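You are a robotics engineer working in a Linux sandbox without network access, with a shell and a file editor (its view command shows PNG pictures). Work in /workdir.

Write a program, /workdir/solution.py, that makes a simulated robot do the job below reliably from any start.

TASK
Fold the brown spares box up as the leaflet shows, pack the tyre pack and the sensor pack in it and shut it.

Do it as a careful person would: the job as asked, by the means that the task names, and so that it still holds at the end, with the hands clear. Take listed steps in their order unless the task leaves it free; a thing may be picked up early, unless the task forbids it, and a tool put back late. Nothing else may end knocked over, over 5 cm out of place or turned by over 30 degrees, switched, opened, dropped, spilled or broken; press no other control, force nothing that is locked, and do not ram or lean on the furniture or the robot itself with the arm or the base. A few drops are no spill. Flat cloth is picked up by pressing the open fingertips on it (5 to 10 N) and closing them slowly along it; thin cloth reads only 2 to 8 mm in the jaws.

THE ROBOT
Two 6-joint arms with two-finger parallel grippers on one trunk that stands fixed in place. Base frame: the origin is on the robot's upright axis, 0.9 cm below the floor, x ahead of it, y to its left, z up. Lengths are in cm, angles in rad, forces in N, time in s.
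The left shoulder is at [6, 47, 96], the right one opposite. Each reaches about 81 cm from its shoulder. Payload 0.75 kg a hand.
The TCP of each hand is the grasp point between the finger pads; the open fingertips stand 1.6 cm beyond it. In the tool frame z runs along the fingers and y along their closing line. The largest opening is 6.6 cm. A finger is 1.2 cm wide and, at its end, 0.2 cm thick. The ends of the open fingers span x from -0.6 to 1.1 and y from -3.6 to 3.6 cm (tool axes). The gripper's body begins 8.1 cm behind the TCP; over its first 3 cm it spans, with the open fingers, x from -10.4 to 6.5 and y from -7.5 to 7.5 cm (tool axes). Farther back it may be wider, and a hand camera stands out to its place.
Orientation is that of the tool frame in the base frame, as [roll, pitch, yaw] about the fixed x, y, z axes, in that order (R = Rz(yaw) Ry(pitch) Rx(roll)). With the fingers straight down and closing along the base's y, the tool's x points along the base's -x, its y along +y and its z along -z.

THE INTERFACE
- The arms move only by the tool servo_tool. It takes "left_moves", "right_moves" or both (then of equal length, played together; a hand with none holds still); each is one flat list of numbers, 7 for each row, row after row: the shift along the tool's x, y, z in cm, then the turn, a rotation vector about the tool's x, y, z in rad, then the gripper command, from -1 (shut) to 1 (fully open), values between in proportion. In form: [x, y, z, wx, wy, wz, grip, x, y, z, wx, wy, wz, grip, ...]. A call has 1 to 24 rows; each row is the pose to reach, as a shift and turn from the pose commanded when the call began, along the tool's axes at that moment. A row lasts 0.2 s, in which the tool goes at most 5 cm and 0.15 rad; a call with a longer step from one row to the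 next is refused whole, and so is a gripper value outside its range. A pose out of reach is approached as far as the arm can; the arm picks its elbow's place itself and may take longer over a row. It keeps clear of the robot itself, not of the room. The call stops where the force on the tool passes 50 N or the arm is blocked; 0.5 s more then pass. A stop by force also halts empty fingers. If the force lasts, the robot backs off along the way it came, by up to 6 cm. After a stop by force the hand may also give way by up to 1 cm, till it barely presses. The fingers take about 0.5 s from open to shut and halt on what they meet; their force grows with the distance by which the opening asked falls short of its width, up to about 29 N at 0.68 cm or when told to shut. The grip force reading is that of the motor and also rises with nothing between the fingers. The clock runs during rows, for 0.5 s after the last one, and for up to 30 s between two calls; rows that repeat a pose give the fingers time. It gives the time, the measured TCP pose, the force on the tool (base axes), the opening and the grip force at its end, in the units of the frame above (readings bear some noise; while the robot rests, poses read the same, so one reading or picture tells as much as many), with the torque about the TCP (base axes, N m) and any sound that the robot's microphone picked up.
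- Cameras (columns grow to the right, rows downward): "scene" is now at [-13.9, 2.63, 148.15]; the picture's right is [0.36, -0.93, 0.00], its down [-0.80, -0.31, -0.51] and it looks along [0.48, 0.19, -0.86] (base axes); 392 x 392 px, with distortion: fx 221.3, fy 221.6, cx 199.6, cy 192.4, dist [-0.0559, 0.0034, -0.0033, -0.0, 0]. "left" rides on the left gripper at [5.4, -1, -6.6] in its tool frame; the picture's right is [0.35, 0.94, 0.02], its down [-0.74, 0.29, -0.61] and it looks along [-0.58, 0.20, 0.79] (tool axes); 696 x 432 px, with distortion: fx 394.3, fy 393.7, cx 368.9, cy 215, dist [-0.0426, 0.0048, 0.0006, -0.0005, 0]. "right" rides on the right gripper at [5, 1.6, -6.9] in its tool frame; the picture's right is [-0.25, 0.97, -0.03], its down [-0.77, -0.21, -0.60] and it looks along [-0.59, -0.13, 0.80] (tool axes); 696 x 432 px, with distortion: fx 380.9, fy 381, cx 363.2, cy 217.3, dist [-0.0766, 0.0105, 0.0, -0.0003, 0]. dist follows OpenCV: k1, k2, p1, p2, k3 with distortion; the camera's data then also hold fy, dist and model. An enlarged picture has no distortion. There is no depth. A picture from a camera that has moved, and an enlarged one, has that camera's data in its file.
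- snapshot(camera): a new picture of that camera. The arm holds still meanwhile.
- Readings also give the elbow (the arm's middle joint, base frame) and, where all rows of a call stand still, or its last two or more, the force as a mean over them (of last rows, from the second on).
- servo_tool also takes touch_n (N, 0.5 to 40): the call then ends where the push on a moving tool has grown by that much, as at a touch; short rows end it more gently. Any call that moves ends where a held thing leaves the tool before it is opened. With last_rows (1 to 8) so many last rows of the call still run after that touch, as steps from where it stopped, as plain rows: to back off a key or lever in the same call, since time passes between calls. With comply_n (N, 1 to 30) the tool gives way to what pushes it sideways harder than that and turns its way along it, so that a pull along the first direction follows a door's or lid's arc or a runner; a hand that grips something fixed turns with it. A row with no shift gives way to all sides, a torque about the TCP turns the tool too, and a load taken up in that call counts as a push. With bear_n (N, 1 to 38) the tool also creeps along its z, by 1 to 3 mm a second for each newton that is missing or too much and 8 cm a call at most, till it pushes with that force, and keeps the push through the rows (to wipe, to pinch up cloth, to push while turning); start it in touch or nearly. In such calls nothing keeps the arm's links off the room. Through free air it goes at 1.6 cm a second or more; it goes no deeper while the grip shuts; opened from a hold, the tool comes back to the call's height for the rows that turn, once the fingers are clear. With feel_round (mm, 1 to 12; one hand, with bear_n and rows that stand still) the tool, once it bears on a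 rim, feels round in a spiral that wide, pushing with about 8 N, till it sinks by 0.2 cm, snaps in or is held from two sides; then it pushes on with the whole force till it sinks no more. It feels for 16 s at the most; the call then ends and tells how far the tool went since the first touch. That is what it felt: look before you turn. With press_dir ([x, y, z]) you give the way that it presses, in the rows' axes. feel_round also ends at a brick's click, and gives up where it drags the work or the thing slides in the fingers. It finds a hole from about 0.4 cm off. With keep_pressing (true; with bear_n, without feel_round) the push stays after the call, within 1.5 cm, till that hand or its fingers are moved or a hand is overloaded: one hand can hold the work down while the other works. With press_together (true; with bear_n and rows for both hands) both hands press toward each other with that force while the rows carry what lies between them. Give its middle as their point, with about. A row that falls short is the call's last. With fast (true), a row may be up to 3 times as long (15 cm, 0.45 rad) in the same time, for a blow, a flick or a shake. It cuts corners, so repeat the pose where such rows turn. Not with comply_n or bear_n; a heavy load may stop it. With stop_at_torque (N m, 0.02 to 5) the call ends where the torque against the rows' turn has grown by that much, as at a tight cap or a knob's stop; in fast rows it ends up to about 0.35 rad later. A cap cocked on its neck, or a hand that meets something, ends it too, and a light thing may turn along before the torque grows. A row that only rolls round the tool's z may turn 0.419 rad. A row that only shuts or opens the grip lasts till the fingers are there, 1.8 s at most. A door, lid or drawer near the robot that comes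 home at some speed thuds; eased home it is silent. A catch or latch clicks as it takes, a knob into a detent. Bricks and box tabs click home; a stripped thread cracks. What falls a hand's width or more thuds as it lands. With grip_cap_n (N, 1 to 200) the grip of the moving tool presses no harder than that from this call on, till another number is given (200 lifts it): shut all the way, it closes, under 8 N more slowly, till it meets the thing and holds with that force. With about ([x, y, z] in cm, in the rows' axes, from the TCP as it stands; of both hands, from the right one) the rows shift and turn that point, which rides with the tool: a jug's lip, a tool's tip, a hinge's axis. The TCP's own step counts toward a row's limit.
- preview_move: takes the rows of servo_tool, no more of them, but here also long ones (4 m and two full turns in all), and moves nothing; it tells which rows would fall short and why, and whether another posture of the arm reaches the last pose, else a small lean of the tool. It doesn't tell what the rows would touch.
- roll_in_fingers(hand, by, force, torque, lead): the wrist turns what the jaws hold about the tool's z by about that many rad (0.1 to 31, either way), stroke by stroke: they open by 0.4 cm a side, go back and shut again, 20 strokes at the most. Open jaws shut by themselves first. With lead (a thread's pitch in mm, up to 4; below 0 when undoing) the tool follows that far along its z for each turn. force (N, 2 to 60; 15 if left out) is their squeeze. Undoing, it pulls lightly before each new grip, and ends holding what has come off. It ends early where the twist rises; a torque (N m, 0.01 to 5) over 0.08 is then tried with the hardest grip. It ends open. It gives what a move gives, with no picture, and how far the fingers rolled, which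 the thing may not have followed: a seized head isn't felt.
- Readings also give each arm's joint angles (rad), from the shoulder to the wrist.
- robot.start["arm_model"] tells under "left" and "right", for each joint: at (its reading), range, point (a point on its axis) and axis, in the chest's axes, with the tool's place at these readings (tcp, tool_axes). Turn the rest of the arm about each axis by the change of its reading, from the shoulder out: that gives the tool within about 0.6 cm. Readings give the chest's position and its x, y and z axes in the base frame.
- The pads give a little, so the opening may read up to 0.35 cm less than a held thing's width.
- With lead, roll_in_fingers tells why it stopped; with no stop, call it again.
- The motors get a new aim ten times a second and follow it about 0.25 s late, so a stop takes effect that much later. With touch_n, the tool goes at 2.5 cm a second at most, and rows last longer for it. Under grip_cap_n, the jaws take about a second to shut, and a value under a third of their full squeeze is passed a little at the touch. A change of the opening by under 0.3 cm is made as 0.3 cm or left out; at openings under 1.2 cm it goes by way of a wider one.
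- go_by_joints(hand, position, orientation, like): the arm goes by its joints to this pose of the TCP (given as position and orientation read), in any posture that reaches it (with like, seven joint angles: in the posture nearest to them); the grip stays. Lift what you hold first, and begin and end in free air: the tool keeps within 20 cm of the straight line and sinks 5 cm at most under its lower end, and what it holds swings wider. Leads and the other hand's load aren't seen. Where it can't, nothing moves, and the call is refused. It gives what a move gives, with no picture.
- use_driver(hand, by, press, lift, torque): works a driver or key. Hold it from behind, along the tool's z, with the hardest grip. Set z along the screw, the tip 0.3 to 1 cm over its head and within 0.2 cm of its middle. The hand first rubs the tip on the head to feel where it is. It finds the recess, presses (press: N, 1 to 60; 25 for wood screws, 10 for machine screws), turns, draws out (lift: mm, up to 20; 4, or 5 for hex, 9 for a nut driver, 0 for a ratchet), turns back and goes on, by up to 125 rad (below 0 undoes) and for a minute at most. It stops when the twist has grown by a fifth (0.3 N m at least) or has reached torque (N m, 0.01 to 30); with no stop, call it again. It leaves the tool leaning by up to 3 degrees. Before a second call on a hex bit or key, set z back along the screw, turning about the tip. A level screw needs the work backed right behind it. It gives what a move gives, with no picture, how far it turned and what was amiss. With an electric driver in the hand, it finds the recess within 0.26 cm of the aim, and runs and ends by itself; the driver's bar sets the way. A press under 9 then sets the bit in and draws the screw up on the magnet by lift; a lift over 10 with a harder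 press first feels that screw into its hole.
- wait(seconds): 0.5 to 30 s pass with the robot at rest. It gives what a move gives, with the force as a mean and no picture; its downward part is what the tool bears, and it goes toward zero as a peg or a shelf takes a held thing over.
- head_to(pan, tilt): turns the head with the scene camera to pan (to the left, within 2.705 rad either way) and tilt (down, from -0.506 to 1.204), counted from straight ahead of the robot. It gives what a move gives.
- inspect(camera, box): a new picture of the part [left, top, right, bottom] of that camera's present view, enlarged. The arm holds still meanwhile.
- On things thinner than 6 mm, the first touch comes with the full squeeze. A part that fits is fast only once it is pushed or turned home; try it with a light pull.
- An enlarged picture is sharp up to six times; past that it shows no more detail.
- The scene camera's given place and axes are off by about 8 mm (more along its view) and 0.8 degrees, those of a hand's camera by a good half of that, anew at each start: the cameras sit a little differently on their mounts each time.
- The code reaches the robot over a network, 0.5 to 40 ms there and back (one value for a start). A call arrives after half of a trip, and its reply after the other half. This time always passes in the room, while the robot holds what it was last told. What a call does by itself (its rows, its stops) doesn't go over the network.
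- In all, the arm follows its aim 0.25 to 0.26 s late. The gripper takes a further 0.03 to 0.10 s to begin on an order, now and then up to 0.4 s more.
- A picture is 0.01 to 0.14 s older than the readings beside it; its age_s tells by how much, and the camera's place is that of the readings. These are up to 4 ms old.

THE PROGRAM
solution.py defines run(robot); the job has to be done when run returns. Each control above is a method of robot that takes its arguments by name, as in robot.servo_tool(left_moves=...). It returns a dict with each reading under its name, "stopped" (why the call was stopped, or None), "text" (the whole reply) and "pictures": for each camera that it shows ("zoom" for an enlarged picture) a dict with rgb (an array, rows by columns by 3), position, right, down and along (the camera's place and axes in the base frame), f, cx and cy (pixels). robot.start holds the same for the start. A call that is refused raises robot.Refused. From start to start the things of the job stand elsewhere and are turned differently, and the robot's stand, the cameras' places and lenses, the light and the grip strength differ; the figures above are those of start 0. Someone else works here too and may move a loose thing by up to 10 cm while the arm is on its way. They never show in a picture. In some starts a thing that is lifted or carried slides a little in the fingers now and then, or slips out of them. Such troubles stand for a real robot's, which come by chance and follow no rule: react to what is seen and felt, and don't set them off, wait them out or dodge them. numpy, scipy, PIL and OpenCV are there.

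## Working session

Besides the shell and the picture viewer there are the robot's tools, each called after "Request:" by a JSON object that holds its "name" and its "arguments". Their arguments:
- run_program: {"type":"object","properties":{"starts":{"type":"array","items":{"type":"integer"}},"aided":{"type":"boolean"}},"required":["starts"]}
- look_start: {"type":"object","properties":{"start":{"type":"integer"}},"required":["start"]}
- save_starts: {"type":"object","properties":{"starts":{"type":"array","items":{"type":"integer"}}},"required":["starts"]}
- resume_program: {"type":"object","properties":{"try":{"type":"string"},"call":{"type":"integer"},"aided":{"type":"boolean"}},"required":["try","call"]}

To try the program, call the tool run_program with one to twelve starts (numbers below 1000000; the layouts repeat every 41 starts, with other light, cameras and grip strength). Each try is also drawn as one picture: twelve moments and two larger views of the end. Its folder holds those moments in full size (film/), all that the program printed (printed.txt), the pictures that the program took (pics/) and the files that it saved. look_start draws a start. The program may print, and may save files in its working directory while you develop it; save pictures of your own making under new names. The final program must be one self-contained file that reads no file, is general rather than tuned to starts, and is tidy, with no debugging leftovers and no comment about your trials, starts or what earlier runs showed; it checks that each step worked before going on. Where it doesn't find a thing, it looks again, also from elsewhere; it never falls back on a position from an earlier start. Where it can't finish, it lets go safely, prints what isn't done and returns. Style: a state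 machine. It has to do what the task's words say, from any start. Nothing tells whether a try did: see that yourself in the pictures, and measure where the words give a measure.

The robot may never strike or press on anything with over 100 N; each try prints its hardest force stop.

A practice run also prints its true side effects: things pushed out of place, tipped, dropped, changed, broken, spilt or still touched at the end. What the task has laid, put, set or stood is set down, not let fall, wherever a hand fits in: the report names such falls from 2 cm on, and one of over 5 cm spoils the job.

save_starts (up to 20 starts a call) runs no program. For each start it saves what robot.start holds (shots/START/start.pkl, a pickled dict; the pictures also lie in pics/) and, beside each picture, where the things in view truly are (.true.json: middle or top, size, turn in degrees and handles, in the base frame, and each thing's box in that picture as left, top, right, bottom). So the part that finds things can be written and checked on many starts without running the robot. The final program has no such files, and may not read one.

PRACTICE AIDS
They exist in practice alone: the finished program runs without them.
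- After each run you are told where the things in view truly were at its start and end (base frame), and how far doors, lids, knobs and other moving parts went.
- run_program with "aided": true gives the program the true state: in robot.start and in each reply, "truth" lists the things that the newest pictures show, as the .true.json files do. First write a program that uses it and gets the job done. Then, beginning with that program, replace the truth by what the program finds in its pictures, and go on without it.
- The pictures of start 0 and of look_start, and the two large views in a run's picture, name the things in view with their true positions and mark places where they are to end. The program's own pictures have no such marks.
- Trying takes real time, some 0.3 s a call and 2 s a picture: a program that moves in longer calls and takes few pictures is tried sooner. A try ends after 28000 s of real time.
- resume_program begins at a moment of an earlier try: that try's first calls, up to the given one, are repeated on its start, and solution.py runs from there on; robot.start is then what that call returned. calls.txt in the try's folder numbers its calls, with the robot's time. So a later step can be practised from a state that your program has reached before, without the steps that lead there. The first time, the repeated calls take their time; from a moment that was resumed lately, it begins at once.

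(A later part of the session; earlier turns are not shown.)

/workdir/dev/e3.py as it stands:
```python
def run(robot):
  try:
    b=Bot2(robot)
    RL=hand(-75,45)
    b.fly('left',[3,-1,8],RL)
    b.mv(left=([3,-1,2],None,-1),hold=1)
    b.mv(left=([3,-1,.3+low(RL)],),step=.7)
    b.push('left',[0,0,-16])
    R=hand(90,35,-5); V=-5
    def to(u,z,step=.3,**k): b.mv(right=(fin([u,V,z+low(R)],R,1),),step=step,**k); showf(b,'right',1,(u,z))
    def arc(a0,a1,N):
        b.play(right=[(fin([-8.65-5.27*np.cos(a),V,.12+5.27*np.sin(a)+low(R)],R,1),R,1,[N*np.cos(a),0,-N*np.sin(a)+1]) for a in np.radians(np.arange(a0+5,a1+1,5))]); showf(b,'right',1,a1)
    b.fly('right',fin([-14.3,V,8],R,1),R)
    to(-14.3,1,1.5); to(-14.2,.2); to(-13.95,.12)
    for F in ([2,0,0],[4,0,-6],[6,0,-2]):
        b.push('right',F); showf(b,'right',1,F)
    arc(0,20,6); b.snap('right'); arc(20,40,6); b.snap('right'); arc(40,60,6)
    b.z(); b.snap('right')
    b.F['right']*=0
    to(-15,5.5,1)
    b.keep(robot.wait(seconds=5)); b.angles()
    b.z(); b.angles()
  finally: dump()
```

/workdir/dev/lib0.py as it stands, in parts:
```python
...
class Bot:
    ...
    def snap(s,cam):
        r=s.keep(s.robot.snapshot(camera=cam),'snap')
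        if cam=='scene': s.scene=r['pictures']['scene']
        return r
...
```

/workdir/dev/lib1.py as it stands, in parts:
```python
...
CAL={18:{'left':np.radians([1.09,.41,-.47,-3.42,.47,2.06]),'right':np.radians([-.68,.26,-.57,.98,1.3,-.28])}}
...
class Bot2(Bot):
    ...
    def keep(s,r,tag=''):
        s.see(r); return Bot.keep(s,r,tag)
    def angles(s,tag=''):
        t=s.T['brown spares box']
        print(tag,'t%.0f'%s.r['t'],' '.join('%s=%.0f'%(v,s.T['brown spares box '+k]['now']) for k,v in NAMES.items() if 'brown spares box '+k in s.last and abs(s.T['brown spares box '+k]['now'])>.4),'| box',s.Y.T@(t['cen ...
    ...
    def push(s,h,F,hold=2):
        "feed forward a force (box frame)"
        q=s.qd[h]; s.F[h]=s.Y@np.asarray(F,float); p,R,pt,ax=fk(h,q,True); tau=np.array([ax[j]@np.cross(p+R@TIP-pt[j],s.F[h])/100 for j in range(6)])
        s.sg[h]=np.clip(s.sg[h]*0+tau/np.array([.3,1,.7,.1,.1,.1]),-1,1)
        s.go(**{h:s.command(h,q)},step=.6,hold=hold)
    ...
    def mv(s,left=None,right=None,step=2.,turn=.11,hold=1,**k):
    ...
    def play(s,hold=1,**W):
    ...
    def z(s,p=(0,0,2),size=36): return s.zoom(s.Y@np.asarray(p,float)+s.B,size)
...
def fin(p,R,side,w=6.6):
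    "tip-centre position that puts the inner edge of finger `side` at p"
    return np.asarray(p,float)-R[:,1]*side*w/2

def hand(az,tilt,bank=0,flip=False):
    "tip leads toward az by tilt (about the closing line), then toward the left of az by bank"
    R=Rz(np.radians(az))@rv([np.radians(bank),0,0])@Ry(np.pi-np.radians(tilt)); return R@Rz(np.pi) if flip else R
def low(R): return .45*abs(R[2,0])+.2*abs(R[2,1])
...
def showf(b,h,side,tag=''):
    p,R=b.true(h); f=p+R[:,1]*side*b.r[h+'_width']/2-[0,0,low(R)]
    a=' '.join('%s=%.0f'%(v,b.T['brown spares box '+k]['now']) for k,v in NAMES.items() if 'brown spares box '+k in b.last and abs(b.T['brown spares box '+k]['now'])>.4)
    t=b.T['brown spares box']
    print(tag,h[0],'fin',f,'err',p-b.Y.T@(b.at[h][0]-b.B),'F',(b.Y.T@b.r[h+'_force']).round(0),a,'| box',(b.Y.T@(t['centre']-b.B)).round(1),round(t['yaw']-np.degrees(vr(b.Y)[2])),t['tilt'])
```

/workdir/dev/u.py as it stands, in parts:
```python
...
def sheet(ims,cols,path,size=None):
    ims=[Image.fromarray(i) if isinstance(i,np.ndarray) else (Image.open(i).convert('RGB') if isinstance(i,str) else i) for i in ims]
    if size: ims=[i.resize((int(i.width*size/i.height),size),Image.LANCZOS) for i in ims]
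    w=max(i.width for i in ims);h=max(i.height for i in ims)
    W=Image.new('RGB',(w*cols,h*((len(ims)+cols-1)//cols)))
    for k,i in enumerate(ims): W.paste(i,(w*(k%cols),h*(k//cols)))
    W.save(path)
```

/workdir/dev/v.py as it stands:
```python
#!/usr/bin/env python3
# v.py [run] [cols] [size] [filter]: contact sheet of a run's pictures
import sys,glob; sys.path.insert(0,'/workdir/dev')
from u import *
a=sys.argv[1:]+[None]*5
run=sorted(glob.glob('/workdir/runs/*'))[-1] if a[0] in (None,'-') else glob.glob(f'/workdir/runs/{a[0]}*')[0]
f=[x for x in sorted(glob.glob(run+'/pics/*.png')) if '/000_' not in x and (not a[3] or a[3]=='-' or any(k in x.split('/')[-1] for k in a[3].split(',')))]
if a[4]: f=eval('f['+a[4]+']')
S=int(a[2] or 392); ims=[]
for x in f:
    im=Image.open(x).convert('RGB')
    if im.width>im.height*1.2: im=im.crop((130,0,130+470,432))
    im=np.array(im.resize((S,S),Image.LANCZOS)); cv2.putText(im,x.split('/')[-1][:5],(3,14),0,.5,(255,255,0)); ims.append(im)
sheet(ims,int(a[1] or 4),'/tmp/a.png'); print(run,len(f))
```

```bash
cd /workdir; dev/v.py - 5 360; dev/o
```

```text
/workdir/runs/010_start18 5
(-14.3, 1) r fin [-14.43  -4.98   1.05] err [-0.13  0.04  0.06] F [-3. -5.  5.]  | box [-0.  -0.1  0.1] 0 0
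(-14.2, 0.2) r fin [-14.39  -4.9    0.22] err [-0.19  0.12  0.01] F [-5. -4.  5.]  | box [-0.  -0.1  0.1] 0 0
(-13.95, 0.12) r fin [-14.08  -4.99   0.18] err [-0.13  0.01  0.05] F [-6. -5.  2.]  | box [-0.  -0.1  0.1] 0 0
[2, 0, 0] r fin [-13.9   -4.93   0.28] err [0.04 0.09 0.17] F [-2. -2.  3.] LS=0 | box [-0.  -0.1  0.1] 0 0
[4, 0, -6] r fin [-13.89  -5.02   0.06] err [ 0.07 -0.05 -0.08] F [-6. -1. 12.]  | box [-0.  -0.1  0.1] 0 0
[6, 0, -2] r fin [-13.82  -5.01   0.09] err [ 0.13  0.01 -0.01] F [-8. -1.  4.]  | box [-0.  -0.1  0.1] 0 0
20 r fin [-13.66  -5.     1.39] err [-0.06 -0.02 -0.54] F [ -6.   4. -10.] LS=13 | box [-0.  -0.1  0.1] 0 0
40 r fin [-11.08  -5.9    3.31] err [ 1.6  -1.03 -0.15] F [-1. -1. -6.]  | box [-0.  -0.1  0.1] 0 0
60 r fin [-10.59  -5.75   4.25] err [ 0.69 -0.82 -0.42] F [-3. -3. -3.]  | box [-0.  -0.1  0.1] 0 0
(-15, 5.5) r fin [-15.02  -4.95   5.31] err [-0.02  0.08 -0.18] F [ 8.  7. -6.]  | box [-0.  -0.1  0.1] 0 0
 t30  | box [-0.01 -0.1   0.12] -0.0 0
 t30  | box [-0.01 -0.1   0.12] -0.0 0
```

```bash
cd /workdir
python3 - <<'E'
s=open('dev/e3.py').read()
s=s.replace("b.push('left',[0,0,-16])","b.push('left',[-3,0,-28])").replace("[3,-1,","[2,-3,").replace("[6,0,-2])","[8,0,-6],[12,0,-3])")
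s=s.replace("arc(0,20,6); b.snap('right'); arc(20,40,6); b.snap('right'); arc(40,60,6)","for a in range(0,70,10): arc(a,a+10,12)")
s=s.replace("-N*np.sin(a)+1]","-N*np.sin(a)+2.5]").replace("hand(90,35,-5); V=-5","hand(90,42,-5); V=-5").replace("hand(-75,45)","hand(-80,50)")
s=s.replace("to(-15,5.5,1)","to(-11,7,1); to(-15,7,1)")
open('dev/e3.py','w').write(s)
E
cat dev/lib0.py dev/lib1.py dev/e3.py > solution.py
```

```text
(no output)
```

Request:
{"name": "run_program", "arguments": {"starts": [18], "aided": true}}

```text
start 18: the program ran to its end; ended at 38 s after 25 calls; force stops 0; side effects: spares box is still touched; picture: runs/011_start18/film.png
truly, at the start (base frame, cm): brown spares box middle [39.9, 3.4, 74.7], turned 6.0 degrees; tyre pack middle [34.4, -36.0, 75.5], turned -93.0 degrees; brown spares box inside top [39.8, 3.5, 74.9], turned 6.0 degrees; sensor pack middle [40.4, -24.4, 75.4], turned 104.0 degrees; brown spares box back wall middle [38.7, 14.6, 74.7], turned to -0.0 degrees (shut 90.0, open 0.0); brown spares box left side middle [28.6, 2.2, 74.7], turned to 0.0 degrees (shut 90.0, open 0.0); brown spares box left back ear middle [27.5, 13.4, 74.7], turned to 0.0 degrees (shut 90.0, open 0.0); brown spares box right side middle [51.1, 4.5, 74.7], turned to -0.0 degrees (shut 90.0, open 0.0); brown spares box front wall middle [41.0, -7.9, 74.7], turned to -0.0 degrees (shut 90.0, open 0.0); brown spares box left front ear middle [29.8, -9.0, 74.7], turned to -0.0 degrees (shut 90.0, open 0.0); brown spares box right back ear middle [49.9, 15.7, 74.7], turned to 0.0 degrees (shut 90.0, open 0.0); brown spares box lid middle [37.6, 25.4, 74.7], turned to 0.0 degrees (shut 90.0, open 0.0); brown spares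 box left lid wing middle [27.4, 24.7, 74.7], turned to 0.0 degrees (shut 90.0, open 0.0); brown spares box wall top middle [41.3, -10.9, 74.7], turned to -0.0 degrees (shut 90.0, open 0.0); brown spares box inner wall middle [41.6, -13.8, 74.7], turned to -0.0 degrees (shut 90.0, open 0.0); brown spares box right front ear middle [52.2, -6.7, 74.7], turned to -0.0 degrees (shut 90.0, open 0.0)
truly, at the end (base frame, cm): brown spares box middle [39.9, 3.4, 74.7], turned 6.0 degrees; tyre pack middle [34.4, -36.0, 75.5], turned -93.0 degrees; brown spares box inside top [39.9, 3.5, 74.9], turned 6.0 degrees; sensor pack middle [40.4, -24.4, 75.4], turned 104.0 degrees; brown spares box front wall middle [41.0, -7.9, 74.7], turned to 0.0 degrees (shut 90.0, open 0.0); brown spares box left front ear middle [29.9, -9.0, 75.5], turned to 0.0 degrees (shut 90.0, open 0.0); brown spares box left side middle [28.7, 2.2, 75.5], turned to 17.1 degrees (shut 90.0, open 0.0); brown spares box right side middle [51.1, 4.5, 74.7], turned to 0.0 degrees (shut 90.0, open 0.0); brown spares box wall top middle [41.3, -10.9, 74.7], turned to -0.0 degrees (shut 90.0, open 0.0); brown spares box right front ear middle [52.3, -6.7, 74.7], turned to 0.0 degrees (shut 90.0, open 0.0); brown spares box back wall middle [38.7, 14.6, 74.7], turned to 0.0 degrees (shut 90.0, open 0.0); brown spares box inner wall middle [41.6, -13.8, 74.7], turned to -0.0 degrees (shut 90.0, open 0.0); brown spares box right back ear middle [50.0, 15.7, 74.7], turned to 0.0 degrees (shut 90.0, open 0.0); brown spares box left back ear middle [27.6, 13.4, 75.5], turned to 0.0 degrees (shut 90.0, open 0.0); brown spares box lid middle [37.6, 25.4, 74.7], turned to -0.0 degrees (shut 90.0, open 0.0); brown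 spares box right lid wing middle [47.8, 26.8, 74.7], turned to 0.0 degrees (shut 90.0, open 0.0)
truly, parts that move: brown spares box back wall turns from 90 (shut) to 0 (open) degrees: -0 at the start, -0 to -0 on the way, 0 at the end; brown spares box left side turns from 90 (shut) to 0 (open) degrees: 0 at the start, 0 to 43.2 on the way, 17.1 at the end; brown spares box left back ear turns from 90 (shut) to 0 (open) degrees: 0 at the start, 0 to 0 on the way, 0 at the end; brown spares box right side turns from 90 (shut) to 0 (open) degrees: -0 at the start, -0 to -0 on the way, 0 at the end; brown spares box front wall turns from 90 (shut) to 0 (open) degrees: -0 at the start, -0 to -0 on the way, 0 at the end; brown spares box left front ear turns from 90 (shut) to 0 (open) degrees: -0 at the start, -0 to -0 on the way, 0 at the end; brown spares box right back ear turns from 90 (shut) to 0 (open) degrees: 0 at the start, 0 to 0 on the way, 0 at the end; brown spares box lid turns from 90 (shut) to 0 (open) degrees: 0 at the start, 0 to 0 on the way, -0 at the end
```

```bash
cd /workdir; dev/v.py - 5 360; dev/o
```

```text
/workdir/runs/011_start18 3
(-14.3, 1) r fin [-14.43  -4.99   1.09] err [-0.13  0.03  0.09] F [-4. -6.  5.]  | box [0.  0.  0.1] 0 0
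(-14.2, 0.2) r fin [-14.5   -4.89   0.22] err [-0.3   0.14  0.02] F [-6. -3.  5.]  | box [0.  0.  0.1] 0 0
(-13.95, 0.12) r fin [-14.1   -5.06   0.11] err [-0.15 -0.06 -0.03] F [-8. -6.  3.]  | box [0.  0.  0.1] 0 0
[2, 0, 0] r fin [-13.88  -5.02   0.2 ] err [0.06 0.01 0.11] F [-3. -3.  4.]  | box [0.  0.  0.1] 0 0
[4, 0, -6] r fin [-13.89  -4.99   0.12] err [ 0.07 -0.02 -0.02] F [-7. -2. 15.]  | box [0.  0.  0.1] 0 0
[8, 0, -6] r fin [-13.85  -4.98   0.14] err [ 0.1  -0.   -0.01] F [-16.  -7.  13.]  | box [0.  0.  0.1] 0 0
[12, 0, -3] r fin [-13.83  -5.02   0.09] err [ 0.12 -0.05 -0.05] F [-15.  -4.   5.]  | box [0.  0.  0.1] 0 0
10 r fin [-13.77  -5.04   0.61] err [ 0.07 -0.08 -0.46] F [-8.  5. -8.] LS=5 | box [0.  0.  0.1] 0 0
20 r fin [-13.67  -5.03   1.38] err [-0.07 -0.07 -0.57] F [ -9.   6. -10.] LS=13 | box [0.  0.  0.1] 0 0
30 r fin [-13.43  -5.05   2.1 ] err [-0.21 -0.08 -0.69] F [-13.   3.  -8.] LS=22 | box [0.  0.  0.1] 0 0
40 r fin [-13.14  -5.04   2.84] err [-0.45 -0.05 -0.72] F [-12.   3.  -6.] LS=30 | box [0.  0.  0.1] 0 0
50 r fin [-12.99  -5.07   3.07] err [-0.95 -0.06 -1.15] F [-12.   2.  -5.] LS=34 | box [0.  0.  0.1] 0 0
60 r fin [-12.81  -5.04   3.41] err [-1.52  0.02 -1.34] F [-12.   1.  -6.] LS=38 | box [0.  0.  0.1] 0 0
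70 r fin [-12.48  -5.05   3.76] err [-2.02  0.06 -1.41] F [-19.  -9.   8.] LS=43 | box [0.  0.  0.1] 0 0
(-11, 7) r fin [-11.4   -5.07   6.8 ] err [-0.39 -0.06 -0.24] F [ 5.  5. -7.] LS=17 | box [0.  0.  0.1] 0 0
(-15, 7) r fin [-15.02  -5.02   6.87] err [-0.02 -0.03 -0.12] F [ 8.  7. -4.] LS=17 | box [0.  0.  0.1] 0 0
 t38 LS=17 | box [0.   0.   0.12] -0.0 0
 t38 LS=17 | box [0.   0.   0.12] -0.0 0
```

```bash
cd /workdir; python3 - <<'E'
s=open('dev/e3.py').read()
s=s.replace("for a in range(0,70,10): arc(a,a+10,12)","arc(0,50,12)").replace("-N*np.sin(a)+2.5]","-N*np.sin(a)*.6+2.5]")
i=s.index("    b.z(); b.snap('right')\n    b.F"); j=s.index("  finally")
s=s[:i]+'''    b.F['right']*=0
    to(-14,5,1); to(-15,4,1); to(-14.6,.5,1)
    b.push('left',[-3,0,-18])
    def face(a,r=3.6): a=np.radians(a); return (-8.65-r*np.cos(a)-.15*np.sin(a),.25+r*np.sin(a)-.15*np.cos(a))
    def fold(a0,a1,T=5):
        b.play(right=[(fin([face(a)[0],V,face(a)[1]+low(R)],R,1),R,1,[T*np.sin(np.radians(a)),0,T*np.cos(np.radians(a))]) for a in np.arange(a0,a1+np.sign(a1-a0),5*np.sign(a1-a0))],hold=1); showf(b,'right',1,(a1,T))
    def back(a):
        b.F['right']*=0; to(*face(a-15),.5); to(*face(a-30),.5); to(*face(a-45),.5)
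    to(-13,.5,.5)
    fold(15,60); back(60); fold(20,85); back(85); fold(40,85); b.keep(robot.wait(seconds=30)); b.angles(); back(85)
    fold(45,105); b.z(); back(105); fold(60,125); b.z(); back(125);  fold(80,145); b.z(); back(145)
    b.keep(robot.wait(seconds=30)); b.angles()
'''+s[j:]
s=s.replace("[2,-3,","[4,0,")
open('dev/e3.py','w').write(s)
E
cat dev/lib0.py dev/lib1.py dev/e3.py > solution.py
```

```text
(no output)
```

Request:
{"name": "run_program", "arguments": {"starts": [18], "aided": true}}

```text
start 18: the program ran to its end; ended at 132 s after 47 calls; force stops 0; side effects: spares box is still touched; spares box left side is still touched; picture: runs/012_start18/film.png
truly, at the start (base frame, cm): brown spares box middle [39.9, 3.4, 74.7], turned 6.0 degrees; tyre pack middle [34.4, -36.0, 75.5], turned -93.0 degrees; brown spares box inside top [39.8, 3.5, 74.9], turned 6.0 degrees; sensor pack middle [40.4, -24.4, 75.4], turned 104.0 degrees; brown spares box back wall middle [38.7, 14.6, 74.7], turned to -0.0 degrees (shut 90.0, open 0.0); brown spares box left side middle [28.6, 2.2, 74.7], turned to 0.0 degrees (shut 90.0, open 0.0); brown spares box left back ear middle [27.5, 13.4, 74.7], turned to 0.0 degrees (shut 90.0, open 0.0); brown spares box right side middle [51.1, 4.5, 74.7], turned to -0.0 degrees (shut 90.0, open 0.0); brown spares box front wall middle [41.0, -7.9, 74.7], turned to -0.0 degrees (shut 90.0, open 0.0); brown spares box left front ear middle [29.8, -9.0, 74.7], turned to -0.0 degrees (shut 90.0, open 0.0); brown spares box right back ear middle [49.9, 15.7, 74.7], turned to 0.0 degrees (shut 90.0, open 0.0); brown spares box lid middle [37.6, 25.4, 74.7], turned to 0.0 degrees (shut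 90.0, open 0.0); brown spares box left lid wing middle [27.4, 24.7, 74.7], turned to 0.0 degrees (shut 90.0, open 0.0); brown spares box wall top middle [41.3, -10.9, 74.7], turned to -0.0 degrees (shut 90.0, open 0.0); brown spares box inner wall middle [41.6, -13.8, 74.7], turned to -0.0 degrees (shut 90.0, open 0.0); brown spares box right front ear middle [52.2, -6.7, 74.7], turned to -0.0 degrees (shut 90.0, open 0.0)
truly, at the end (base frame, cm): brown spares box middle [40.0, 3.4, 74.7], turned 6.0 degrees; tyre pack middle [34.4, -36.0, 75.5], turned -93.0 degrees; brown spares box inside top [40.0, 3.6, 74.9], turned 6.0 degrees; sensor pack middle [40.4, -24.4, 75.4], turned 104.0 degrees; brown spares box left front ear middle [32.6, -8.6, 77.4], turned to -2.6 degrees (shut 90.0, open 0.0); brown spares box left side middle [31.6, 2.6, 77.4], turned to 95.6 degrees (shut 90.0, open 0.0); brown spares box right side middle [51.2, 4.5, 74.7], turned to 0.0 degrees (shut 90.0, open 0.0); brown spares box front wall middle [41.1, -7.9, 74.7], turned to -0.0 degrees (shut 90.0, open 0.0); brown spares box wall top middle [41.4, -10.8, 74.7], turned to -0.0 degrees (shut 90.0, open 0.0); brown spares box back wall middle [38.9, 14.7, 74.7], turned to 0.0 degrees (shut 90.0, open 0.0); brown spares box inner wall middle [41.7, -13.8, 74.7], turned to -0.0 degrees (shut 90.0, open 0.0); brown spares box right back ear middle [50.1, 15.7, 74.7], turned to 0.0 degrees (shut 90.0, open 0.0); brown spares box right front ear middle [52.3, -6.7, 74.7], turned to -0.0 degrees (shut 90.0, open 0.0); brown spares box left back ear middle [30.4, 13.8, 77.4], turned to -2.6 degrees (shut 90.0, open 0.0); brown spares box lid middle [37.8, 25.4, 74.7], turned to -0.0 degrees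 (shut 90.0, open 0.0); brown spares box right lid wing middle [48.0, 26.8, 74.7], turned to 0.0 degrees (shut 90.0, open 0.0)
truly, parts that move: brown spares box back wall turns from 90 (shut) to 0 (open) degrees: -0 at the start, -0 to -0 on the way, 0 at the end; brown spares box left side turns from 90 (shut) to 0 (open) degrees: 0 at the start, 0 to 142 on the way, 95.6 at the end; brown spares box left back ear turns from 90 (shut) to 0 (open) degrees: 0 at the start, -13.9 to 0 on the way, -2.6 at the end; brown spares box right side turns from 90 (shut) to 0 (open) degrees: -0 at the start, -0 to -0 on the way, 0 at the end; brown spares box front wall turns from 90 (shut) to 0 (open) degrees: -0 at the start, -0 to -0 on the way, -0 at the end; brown spares box left front ear turns from 90 (shut) to 0 (open) degrees: -0 at the start, -13.9 to -0 on the way, -2.6 at the end; brown spares box right back ear turns from 90 (shut) to 0 (open) degrees: 0 at the start, 0 to 0 on the way, 0 at the end; brown spares box lid turns from 90 (shut) to 0 (open) degrees: 0 at the start, 0 to 0 on the way, -0 at the end
```

```bash
cd /workdir; dev/v.py - 3 400; dev/o | tail -n +8 | sed 's/err \[[^]]*\]//'
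```

```text
/workdir/runs/012_start18 3
50 r fin [-12.56  -5.03   3.58]  F [-13.  -3.  -1.] LS=41 | box [0.  0.  0.1] 0 0
(-14, 5) r fin [-13.99  -5.05   5.  ]  F [ 8.  6. -6.] LS=15 | box [0.  0.  0.1] 0 0
(-15, 4) r fin [-15.    -5.     4.01]  F [2. 1. 4.] LS=15 | box [0.  0.  0.1] 0 0
(-14.6, 0.5) r fin [-14.6   -4.95   0.52]  F [-6. -5.  6.] LS=15 | box [0.  0.  0.1] 0 0
(-13, 0.5) r fin [-13.65  -4.86   0.52]  F [-11.  -7.   6.] LS=14 | box [0.  0.  0.1] 0 0
(60, 5) r fin [-10.34  -4.7    4.23]  F [-8. -3. -1.] LS=70 | box [0.  0.  0.1] 0 0
(np.float64(-11.301650429449554), np.float64(2.689518395093589)) r fin [-12.18  -4.68   2.9 ]  F [-0.  3.  6.] LS=47 | box [0.  0.  0.1] 0 0
(np.float64(-11.84269145362398), np.float64(1.920096189432334)) r fin [-12.9   -4.6    2.05]  F [-2. -0.  7.] LS=34 | box [0.  0.  0.1] 0 0
(np.float64(-12.166155831406025), np.float64(1.0368596884257144)) r fin [-13.4   -4.65   1.05]  F [-2. -1.  8.] LS=23 | box [0.  0.  0.1] 0 0
(85, 5) r fin [-8.97 -4.7   4.32]  F [-12.  -2.   3.] LS=86 | box [0.  0.  0.1] 0 0
(np.float64(-10.022226409090296), np.float64(3.58159041333042)) r fin [-10.45  -4.77   3.69]  F [ 7.  7. -4.] LS=69 | box [0.  0.  0.1] 0 0
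(np.float64(-10.837747977507115), np.float64(3.1129108939877135)) r fin [-11.33  -4.79   3.19]  F [ 7.  7. -5.] LS=58 | box [0.  0.  0.1] 0 0
(np.float64(-11.504178136681302), np.float64(2.4491287284036947)) r fin [-12.14  -4.77   2.5 ]  F [1. 1. 6.] LS=47 | box [0.  0.  0.1] 0 0
(85, 5) r fin [-8.7  -4.98  4.03]  F [-14.  -6.   4.] LS=89 | box [0.  0.  0.1] 0 0
 t78 LS=90 | box [ 0.1  -0.01  0.12] -0.0 0
(np.float64(-10.022226409090296), np.float64(3.58159041333042)) r fin [-10.3   -4.85   3.38]  F [ 7.  8. -6.] LS=68 | box [ 0.1 -0.   0.1] 0 0
(np.float64(-10.837747977507115), np.float64(3.1129108939877135)) r fin [-11.    -4.87   3.12]  F [ 8.  7. -6.] LS=61 | box [ 0.1 -0.   0.1] 0 0
(np.float64(-11.504178136681302), np.float64(2.4491287284036947)) r fin [-11.49  -4.92   2.65]  F [2. 2. 4.] LS=55 | box [ 0.1 -0.   0.1] 0 0
(105, 5) r fin [-7.38 -5.23  3.94]  F [-12.  -7.   4.] LS=109 | box [ 0.1 -0.   0.1] 0 0
(np.float64(-8.8), np.float64(3.85)) r fin [-9.15 -4.96  3.76]  F [ 7.  6. -5.] LS=83 | box [ 0.1 -0.   0.1] 0 0
(np.float64(-9.726637436312435), np.float64(3.6885101178752677)) r fin [-9.92 -4.91  3.66]  F [ 9.  7. -6.] LS=74 | box [ 0.1 -0.   0.1] 0 0
(np.float64(-10.579903810567666), np.float64(3.292691453623979)) r fin [-10.69  -4.99   3.2 ]  F [ 8.  7. -6.] LS=64 | box [ 0.1 -0.   0.1] 0 0
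(125, 5) r fin [-6.37 -5.26  3.22]  F [-12.  -5.   6.] LS=128 | box [ 0.1 -0.   0.1] 0 0
(np.float64(-7.559681377145479), np.float64(3.6841964563281207)) r fin [-7.77 -4.98  3.73]  F [ 8.  5. -3.] LS=105 | box [ 0.1 -0.   0.1] 0 0
(np.float64(-8.485668530822192), np.float64(3.8493742745424324)) r fin [-8.61 -4.9   3.75]  F [ 8.  6. -5.] LS=91 | box [ 0.1 -0.   0.1] 0 0
(np.float64(-9.42285460255278), np.float64(3.769260684193909)) r fin [-9.55 -4.93  3.63]  F [ 8.  7. -4.] LS=79 | box [ 0.1 -0.   0.1] 0 0
(145, 5) r fin [-5.66 -5.22  2.6 ]  F [-14. -11.  13.] LS=142 LFE=-14 LBE=-14 | box [ 0.1 -0.   0.1] 0 0
(np.float64(-6.450871271596305), np.float64(3.1041781366813015)) r fin [-6.11 -5.2   3.1 ]  F [ 8.  4. -3.] LS=132 LFE=-3 LBE=-3 | box [ 0.1 -0.   0.1] 0 0
(np.float64(-7.26452042578898), np.float64(3.576100772593045)) r fin [-7.22 -4.93  3.65]  F [ 8.  4. -4.] LS=114 LFE=-3 LBE=-3 | box [ 0.1 -0.   0.1] 0 0
(np.float64(-8.172587723350881), np.float64(3.8213551374939883)) r fin [-8.28 -4.9   3.8 ]  F [ 9.  6. -4.] LS=96 LFE=-3 LBE=-3 | box [ 0.1 -0.   0.1] 0 0
 t132 LS=96 LFE=-3 LBE=-3 | box [ 0.1  -0.01  0.12] -0.0 0
```

View /tmp/a.png

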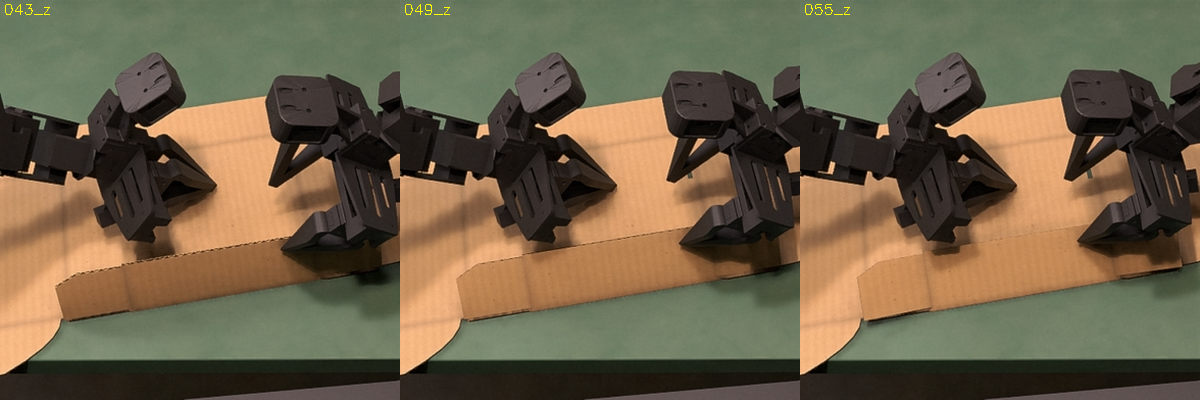

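```bash
cd /workdir; python3 - <<'E'
s=open('dev/e3.py').read()
i=s.index("    def back(a):"); j=s.index("  finally")
s=s[:i]+'''    def back(a):
        b.F['right']*=0; u,z=face(a); b.mv(right=[(fin([u-1,V,z+2.5],R,1),),(fin([-14.5,V,6.5],R,1),)],step=1.5); b.angles('  released'); b.keep(robot.wait(seconds=10)); b.angles('  10s')
        a=b.T['brown spares box left side']['now']; u,z=face(max(a-20,10)); b.mv(right=(fin([u-.7,V,z+low(R)],R,1),),step=1.5); return max(a-15,15)
    to(-13.8,.5,.5)
    fold(15,60); a=back(60); fold(a,85); a=back(85); fold(a,85); b.keep(robot.wait(seconds=30)); b.angles(); a=back(85)
    fold(a,105); a=back(105); fold(a,125); a=back(125);  fold(a,125); a=back(125);  fold(a,140); a=back(140); fold(a,160,7); a=back(160); b.z()
'''+s[j:]
open('dev/e3.py','w').write(s)
E
cat dev/lib0.py dev/lib1.py dev/e3.py > solution.py
```

```text
(no output)
```

Request:
{"name": "run_program", "arguments": {"starts": [18], "aided": true}}

```text
start 18: the program ran to its end; ended at 204 s after 52 calls; force stops 0; side effects: spares box is still touched; picture: runs/013_start18/film.png
truly, at the start (base frame, cm): brown spares box middle [39.9, 3.4, 74.7], turned 6.0 degrees; tyre pack middle [34.4, -36.0, 75.5], turned -93.0 degrees; brown spares box inside top [39.8, 3.5, 74.9], turned 6.0 degrees; sensor pack middle [40.4, -24.4, 75.4], turned 104.0 degrees; brown spares box back wall middle [38.7, 14.6, 74.7], turned to -0.0 degrees (shut 90.0, open 0.0); brown spares box left side middle [28.6, 2.2, 74.7], turned to 0.0 degrees (shut 90.0, open 0.0); brown spares box left back ear middle [27.5, 13.4, 74.7], turned to 0.0 degrees (shut 90.0, open 0.0); brown spares box right side middle [51.1, 4.5, 74.7], turned to -0.0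 degrees (shut 90.0, open 0.0); brown spares box front wall middle [41.0, -7.9, 74.7], turned to -0.0 degrees (shut 90.0, open 0.0); brown spares box left front ear middle [29.8, -9.0, 74.7], turned to -0.0 degrees (shut 90.0, open 0.0); brown spares box right back ear middle [49.9, 15.7, 74.7], turned to 0.0 degrees (shut 90.0, open 0.0); brown spares box lid middle [37.6, 25.4, 74.7], turned to 0.0 degrees (shut 90.0, open 0.0); brown spares box left lid wing middle [27.4, 24.7, 74.7], turned to 0.0 degrees (shut 90.0, open 0.0); brown spares box wall top middle [41.3, -10.9, 74.7], turned to -0.0 degrees (shut 90.0, open 0.0); brown spares box inner wall middle [41.6, -13.8, 74.7], turned to -0.0 degrees (shut 90.0, open 0.0); brown spares box right front ear middle [52.2, -6.7, 74.7], turned to -0.0 degrees (shut 90.0, open 0.0)
truly, at the end (base frame, cm): brown spares box middle [40.0, 3.4, 74.7], turned 6.0 degrees; tyre pack middle [34.4, -36.0, 75.5], turned -93.0 degrees; brown spares box inside top [39.9, 3.6, 74.9], turned 6.0 degrees; sensor pack middle [40.4, -24.4, 75.4], turned 104.0 degrees; brown spares box left front ear middle [31.2, -8.7, 77.2], turned to -17.6 degrees (shut 90.0, open 0.0); brown spares box left side middle [30.9, 2.5, 77.3], turned to 80.7 degrees (shut 90.0, open 0.0); brown spares box right side middle [51.2, 4.5, 74.7], turned to 0.0 degrees (shut 90.0, open 0.0); brown spares box front wall middle [41.1, -7.9, 74.7], turned to -0.0 degrees (shut 90.0, open 0.0); brown spares box back wall middle [38.8, 14.7, 74.7], turned to 0.0 degrees (shut 90.0, open 0.0); brown spares box wall top middle [41.4, -10.9, 74.7], turned to -0.0 degrees (shut 90.0, open 0.0); brown spares box right back ear middle [50.1, 15.7, 74.7], turned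 to 0.0 degrees (shut 90.0, open 0.0); brown spares box inner wall middle [41.7, -13.8, 74.7], turned to -0.0 degrees (shut 90.0, open 0.0); brown spares box right front ear middle [52.3, -6.7, 74.7], turned to -0.0 degrees (shut 90.0, open 0.0); brown spares box left back ear middle [28.9, 13.4, 77.2], turned to -18.0 degrees (shut 90.0, open 0.0); brown spares box lid middle [37.7, 25.4, 74.7], turned to -0.0 degrees (shut 90.0, open 0.0); brown spares box right lid wing middle [47.9, 26.8, 74.7], turned to 0.0 degrees (shut 90.0, open 0.0)
truly, parts that move: brown spares box back wall turns from 90 (shut) to 0 (open) degrees: -0 at the start, -0 to -0 on the way, 0 at the end; brown spares box left side turns from 90 (shut) to 0 (open) degrees: 0 at the start, 0 to 149.9 on the way, 80.7 at the end; brown spares box left back ear turns from 90 (shut) to 0 (open) degrees: 0 at the start, -36.5 to 0 on the way, -18 at the end; brown spares box right side turns from 90 (shut) to 0 (open) degrees: -0 at the start, -0 to -0 on the way, 0 at the end; brown spares box front wall turns from 90 (shut) to 0 (open) degrees: -0 at the start, -0 to -0 on the way, -0 at the end; brown spares box left front ear turns from 90 (shut) to 0 (open) degrees: -0 at the start, -36.5 to -0 on the way, -17.6 at the end; brown spares box right back ear turns from 90 (shut) to 0 (open) degrees: 0 at the start, 0 to 0 on the way, 0 at the end; brown spares box lid turns from 90 (shut) to 0 (open) degrees: 0 at the start, 0 to 0 on the way, -0 at the end
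```

```bash
cd /workdir; dev/o | tail -n +8 | sed 's/err \[[^]]*\]//; s/| box.*//'
```

```text
50 r fin [-12.55  -5.05   3.66]  F [-14.  -4.  -3.] LS=41 
(-14, 5) r fin [-13.98  -5.04   5.02]  F [ 8.  6. -5.] LS=16 
(-15, 4) r fin [-15.09  -5.07   3.91]  F [-0. -2.  1.] LS=16 
(-14.6, 0.5) r fin [-14.63  -4.89   0.51]  F [-6. -5.  5.] LS=16 
(-13.8, 0.5) r fin [-13.92  -4.8    0.59]  F [-6. -4.  3.] LS=16 
(60, 5) r fin [-10.22  -4.7    4.3 ]  F [-7. -3.  0.] LS=71 
  released t36 LS=33 
  10s t46 LS=33 
(85, 5) r fin [-8.99 -4.99  3.76]  F [-13.  -6.   3.] LS=86 
  released t53 LS=42 
  10s t64 LS=42 
(85, 5) r fin [-8.83 -5.25  3.89]  F [-13.  -6.   3.] LS=87 
 t99 LS=88 
  released t100 LS=51 
  10s t111 LS=51 
(105, 5) r fin [-7.34 -5.2   3.82]  F [-13.  -6.   5.] LS=110 
  released t118 LS=56 
  10s t129 LS=56 
(125, 5) r fin [-6.45 -5.41  3.27]  F [-13.  -6.   5.] LS=126 
  released t136 LS=64 
  10s t147 LS=64 
(125, 5) r fin [-6.2  -5.25  3.33]  F [-11.  -5.   7.] LS=128 
  released t154 LS=68 
  10s t165 LS=68 
(140, 5) r fin [-5.78 -5.3   2.96]  F [-9. -6.  8.] LS=136 LFE=-3 LBE=-3 
  released t173 LS=73 LFE=-1 LBE=-1 
  10s t183 LS=73 LFE=-1 LBE=-1 
(160, 7) r fin [-5.11 -5.56  2.24]  F [-15. -15.  22.] LS=150 LFE=-36 LBE=-36 
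  released t192 LS=81 LFE=-18 LBE=-18 
  10s t202 LS=81 LFE=-18 LBE=-18 
```

```bash
cd /workdir; ls; ls dev; cat dev/lib0.py
```

```text
dev
pics
runs
shots
solution.py
start0
e1.py
e2.py
e3.py
fit0.py
lib0.py
lib1.py
o
t1.py
t2.py
t3.py
t4.py
u.py
v.py
import numpy as np, cv2, pickle, time
from scipy.spatial.transform import Rotation as Rot
np.set_printoptions(precision=2,suppress=True,linewidth=160)
def unit(v):
    v=np.asarray(v,float); return v/np.linalg.norm(v)
def rv(v): return Rot.from_rotvec(v).as_matrix()
def vr(R): return Rot.from_matrix(R).as_rotvec()
def frame(z,y):
    z=unit(z); y=np.asarray(y,float); y=unit(y-z*(y@z)); return np.stack([np.cross(y,z),y,z],1)
LOG=[]
class Bot:
    def __init__(s,robot):
        s.robot=robot; s.r=robot.start; s.cmd={}; s.grip={}
        for h in ('left','right'):
            s.cmd[h]=s.pose(h); s.grip[h]=float(np.clip(s.r[h+'_width']/3.3-1,-1,1))
    def pose(s,h): return np.array(s.r[h+'_position']),Rot.from_euler('xyz',s.r[h+'_orientation']).as_matrix()
    def keep(s,r,tag=''):
        if 'left_position' in r: s.r=r
        LOG.append((tag,{k:v for k,v in r.items()},{h:s.cmd[h] for h in s.cmd})); return r
    def jump(s,h,p,R,**k):
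        r=s.robot.go_by_joints(hand=h,position=[float(x) for x in p],orientation=[float(x) for x in Rot.from_matrix(R).as_euler('xyz')],**k)
        s.cmd[h]=(np.array(p,float),R); return s.keep(r,'jump')
    def go(s,left=None,right=None,step=3.,turn=.13,hold=1,**k):
        W={h:w for h,w in (('left',left),('right',right)) if w is not None}
        for h in W:
            if isinstance(W[h],tuple): W[h]=[W[h]]
        n=max(len(w) for w in W.values()); cur={h:(*s.cmd[h],s.grip[h]) for h in W}; rows={h:[] for h in W}
        for i in range(n):
            nx={}
            for h,w in W.items():
                t=w[min(i,len(w)-1)]; t=tuple(t)+(None,)*(3-len(t))
                nx[h]=tuple(cur[h][j] if t[j] is None else t[j] for j in range(3))
            m=max(1,*[int(np.ceil(max(np.linalg.norm(nx[h][0]-cur[h][0])/step,np.linalg.norm(vr(cur[h][1].T@nx[h][1]))/turn)-1e-6)) for h in W])
            for h in W:
                d=vr(cur[h][1].T@nx[h][1])
                for j in range(1,m+1):
                    a=j/m; rows[h].append((cur[h][0]*(1-a)+np.asarray(nx[h][0])*a,cur[h][1]@rv(d*a),cur[h][2]*(1-a)+nx[h][2]*a))
                cur[h]=(np.asarray(nx[h][0],float),nx[h][1],nx[h][2])
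        for h in W: rows[h]+=[rows[h][-1]]*hold
        N=len(rows[h])
        for i in range(0,N,24):
            a={}
            for h in W:
                p0,R0=s.cmd[h]; f=[]
                for p,R,g in rows[h][i:i+24]: f+=[*(R0.T@(p-p0)),*vr(R0.T@R),float(np.clip(g,-1,1))]
                a[h+'_moves']=[float(x) for x in f]
                p,R,g=rows[h][i:i+24][-1]; s.cmd[h]=(p,R); s.grip[h]=g
            r=s.keep(s.robot.servo_tool(**a,**k),'go')
            if r['stopped']:
                print('STOPPED',r['stopped'])
                for h in W: s.cmd[h]=s.pose(h)
                break
        return r
    def show(s,h,tag=''):
        p,R=s.pose(h); pc,Rc=s.cmd[h]
        print(tag,h[0],'t',s.r['t'],'p',p,'d',p-pc,'dR',np.degrees(vr(R@Rc.T)),'F',s.r[h+'_force'],'w',s.r[h+'_width'])
    def zoom(s,P,size,cam='scene'):
        c=s.scene; d=np.asarray(P)-c['position']; z=d@c['along']; x=d@c['right']/z; y=d@c['down']/z; k=1+c['dist'][0]*(x*x+y*y)
        u=c['f']*x*k+c['cx']; v=c['f']*y*k+c['cy']; h=size/2*c['f']/z
        return s.keep(s.robot.inspect(camera='scene',box=[int(max(0,u-h)),int(max(0,v-h)),int(min(392,u+h)),int(min(392,v+h))]),'zoom')
    def snap(s,cam):
        r=s.keep(s.robot.snapshot(camera=cam),'snap')
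        if cam=='scene': s.scene=r['pictures']['scene']
        return r
def dump(): pickle.dump(LOG,open('log.pkl','wb'))
SIDE={'left':1,'right':-1}
def Rz(a): return rv([0,0,a])
def Ry(a): return rv([0,a,0])
LIM=np.array([[-3.054,3.054],[-1.815,1.221],[.035,3.106],[-3.054,3.054],[-1.832,2.199],[-3.054,3.054]])
def fk(h,q,full=False):
    m=-SIDE[h]; S=np.array([6,47*SIDE[h],96.])
    R1=Rz(m*q[0]); R2=R1@Ry(q[1]); E=S+R2@[6,0,30]; R3=R2@Ry(q[2]); W=E+R3@[0,0,30]
    R4=R3@Rz(m*q[3]); R5=R4@Ry(q[4]); R=R5@Rz(m*q[5]); p=W+R@[0,0,20]
    if full: return p,R,[S,S,E,W,W,W],[m*R1[:,2],R1[:,1],R1[:,1],m*R3[:,2],R4[:,1],m*R5[:,2]]
    return p,R
def ik(h,p,R,flip=False):
    m=-SIDE[h]; d=np.asarray(p)-R[:,2]*20-[6,47*SIDE[h],96.]; az=np.arctan2(d[1],d[0]); r=np.hypot(d[0],d[1]); D=np.linalg.norm(d); L=np.hypot(6,30)
    c=(D*D-L*L-900)/(60*L)
    if abs(c)>1: return None
    e=np.arccos(c); q2=np.arctan2(r,d[2])-np.arctan2(30*np.sin(e),L+30*c)-np.arctan2(6,30); q3=e+np.arctan2(6,30)
    M=(Rz(az)@Ry(q2+q3)).T@R; s=-1 if flip else 1
    return np.array([m*az,q2,q3,m*np.arctan2(s*M[1,2],s*M[0,2]),s*np.arccos(np.clip(M[2,2],-1,1)),m*np.arctan2(s*M[2,1],-s*M[2,0])])
def q6(r,h): return np.delete(np.array(r[h+'_joint angles']),2)
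def q7(q): return [float(x) for x in np.insert(q,2,0)]
def okq(q,m=.05): return q is not None and (q>LIM[:,0]+m).all() and (q<LIM[:,1]-m).all()
def aim(az,tilt,roll=0):
    "fingers tilted from straight down toward azimuth az; degrees"
    az,tilt,roll=np.radians([az,tilt,roll]); return Rz(az)@Ry(np.pi-tilt)@Rz(roll)
```

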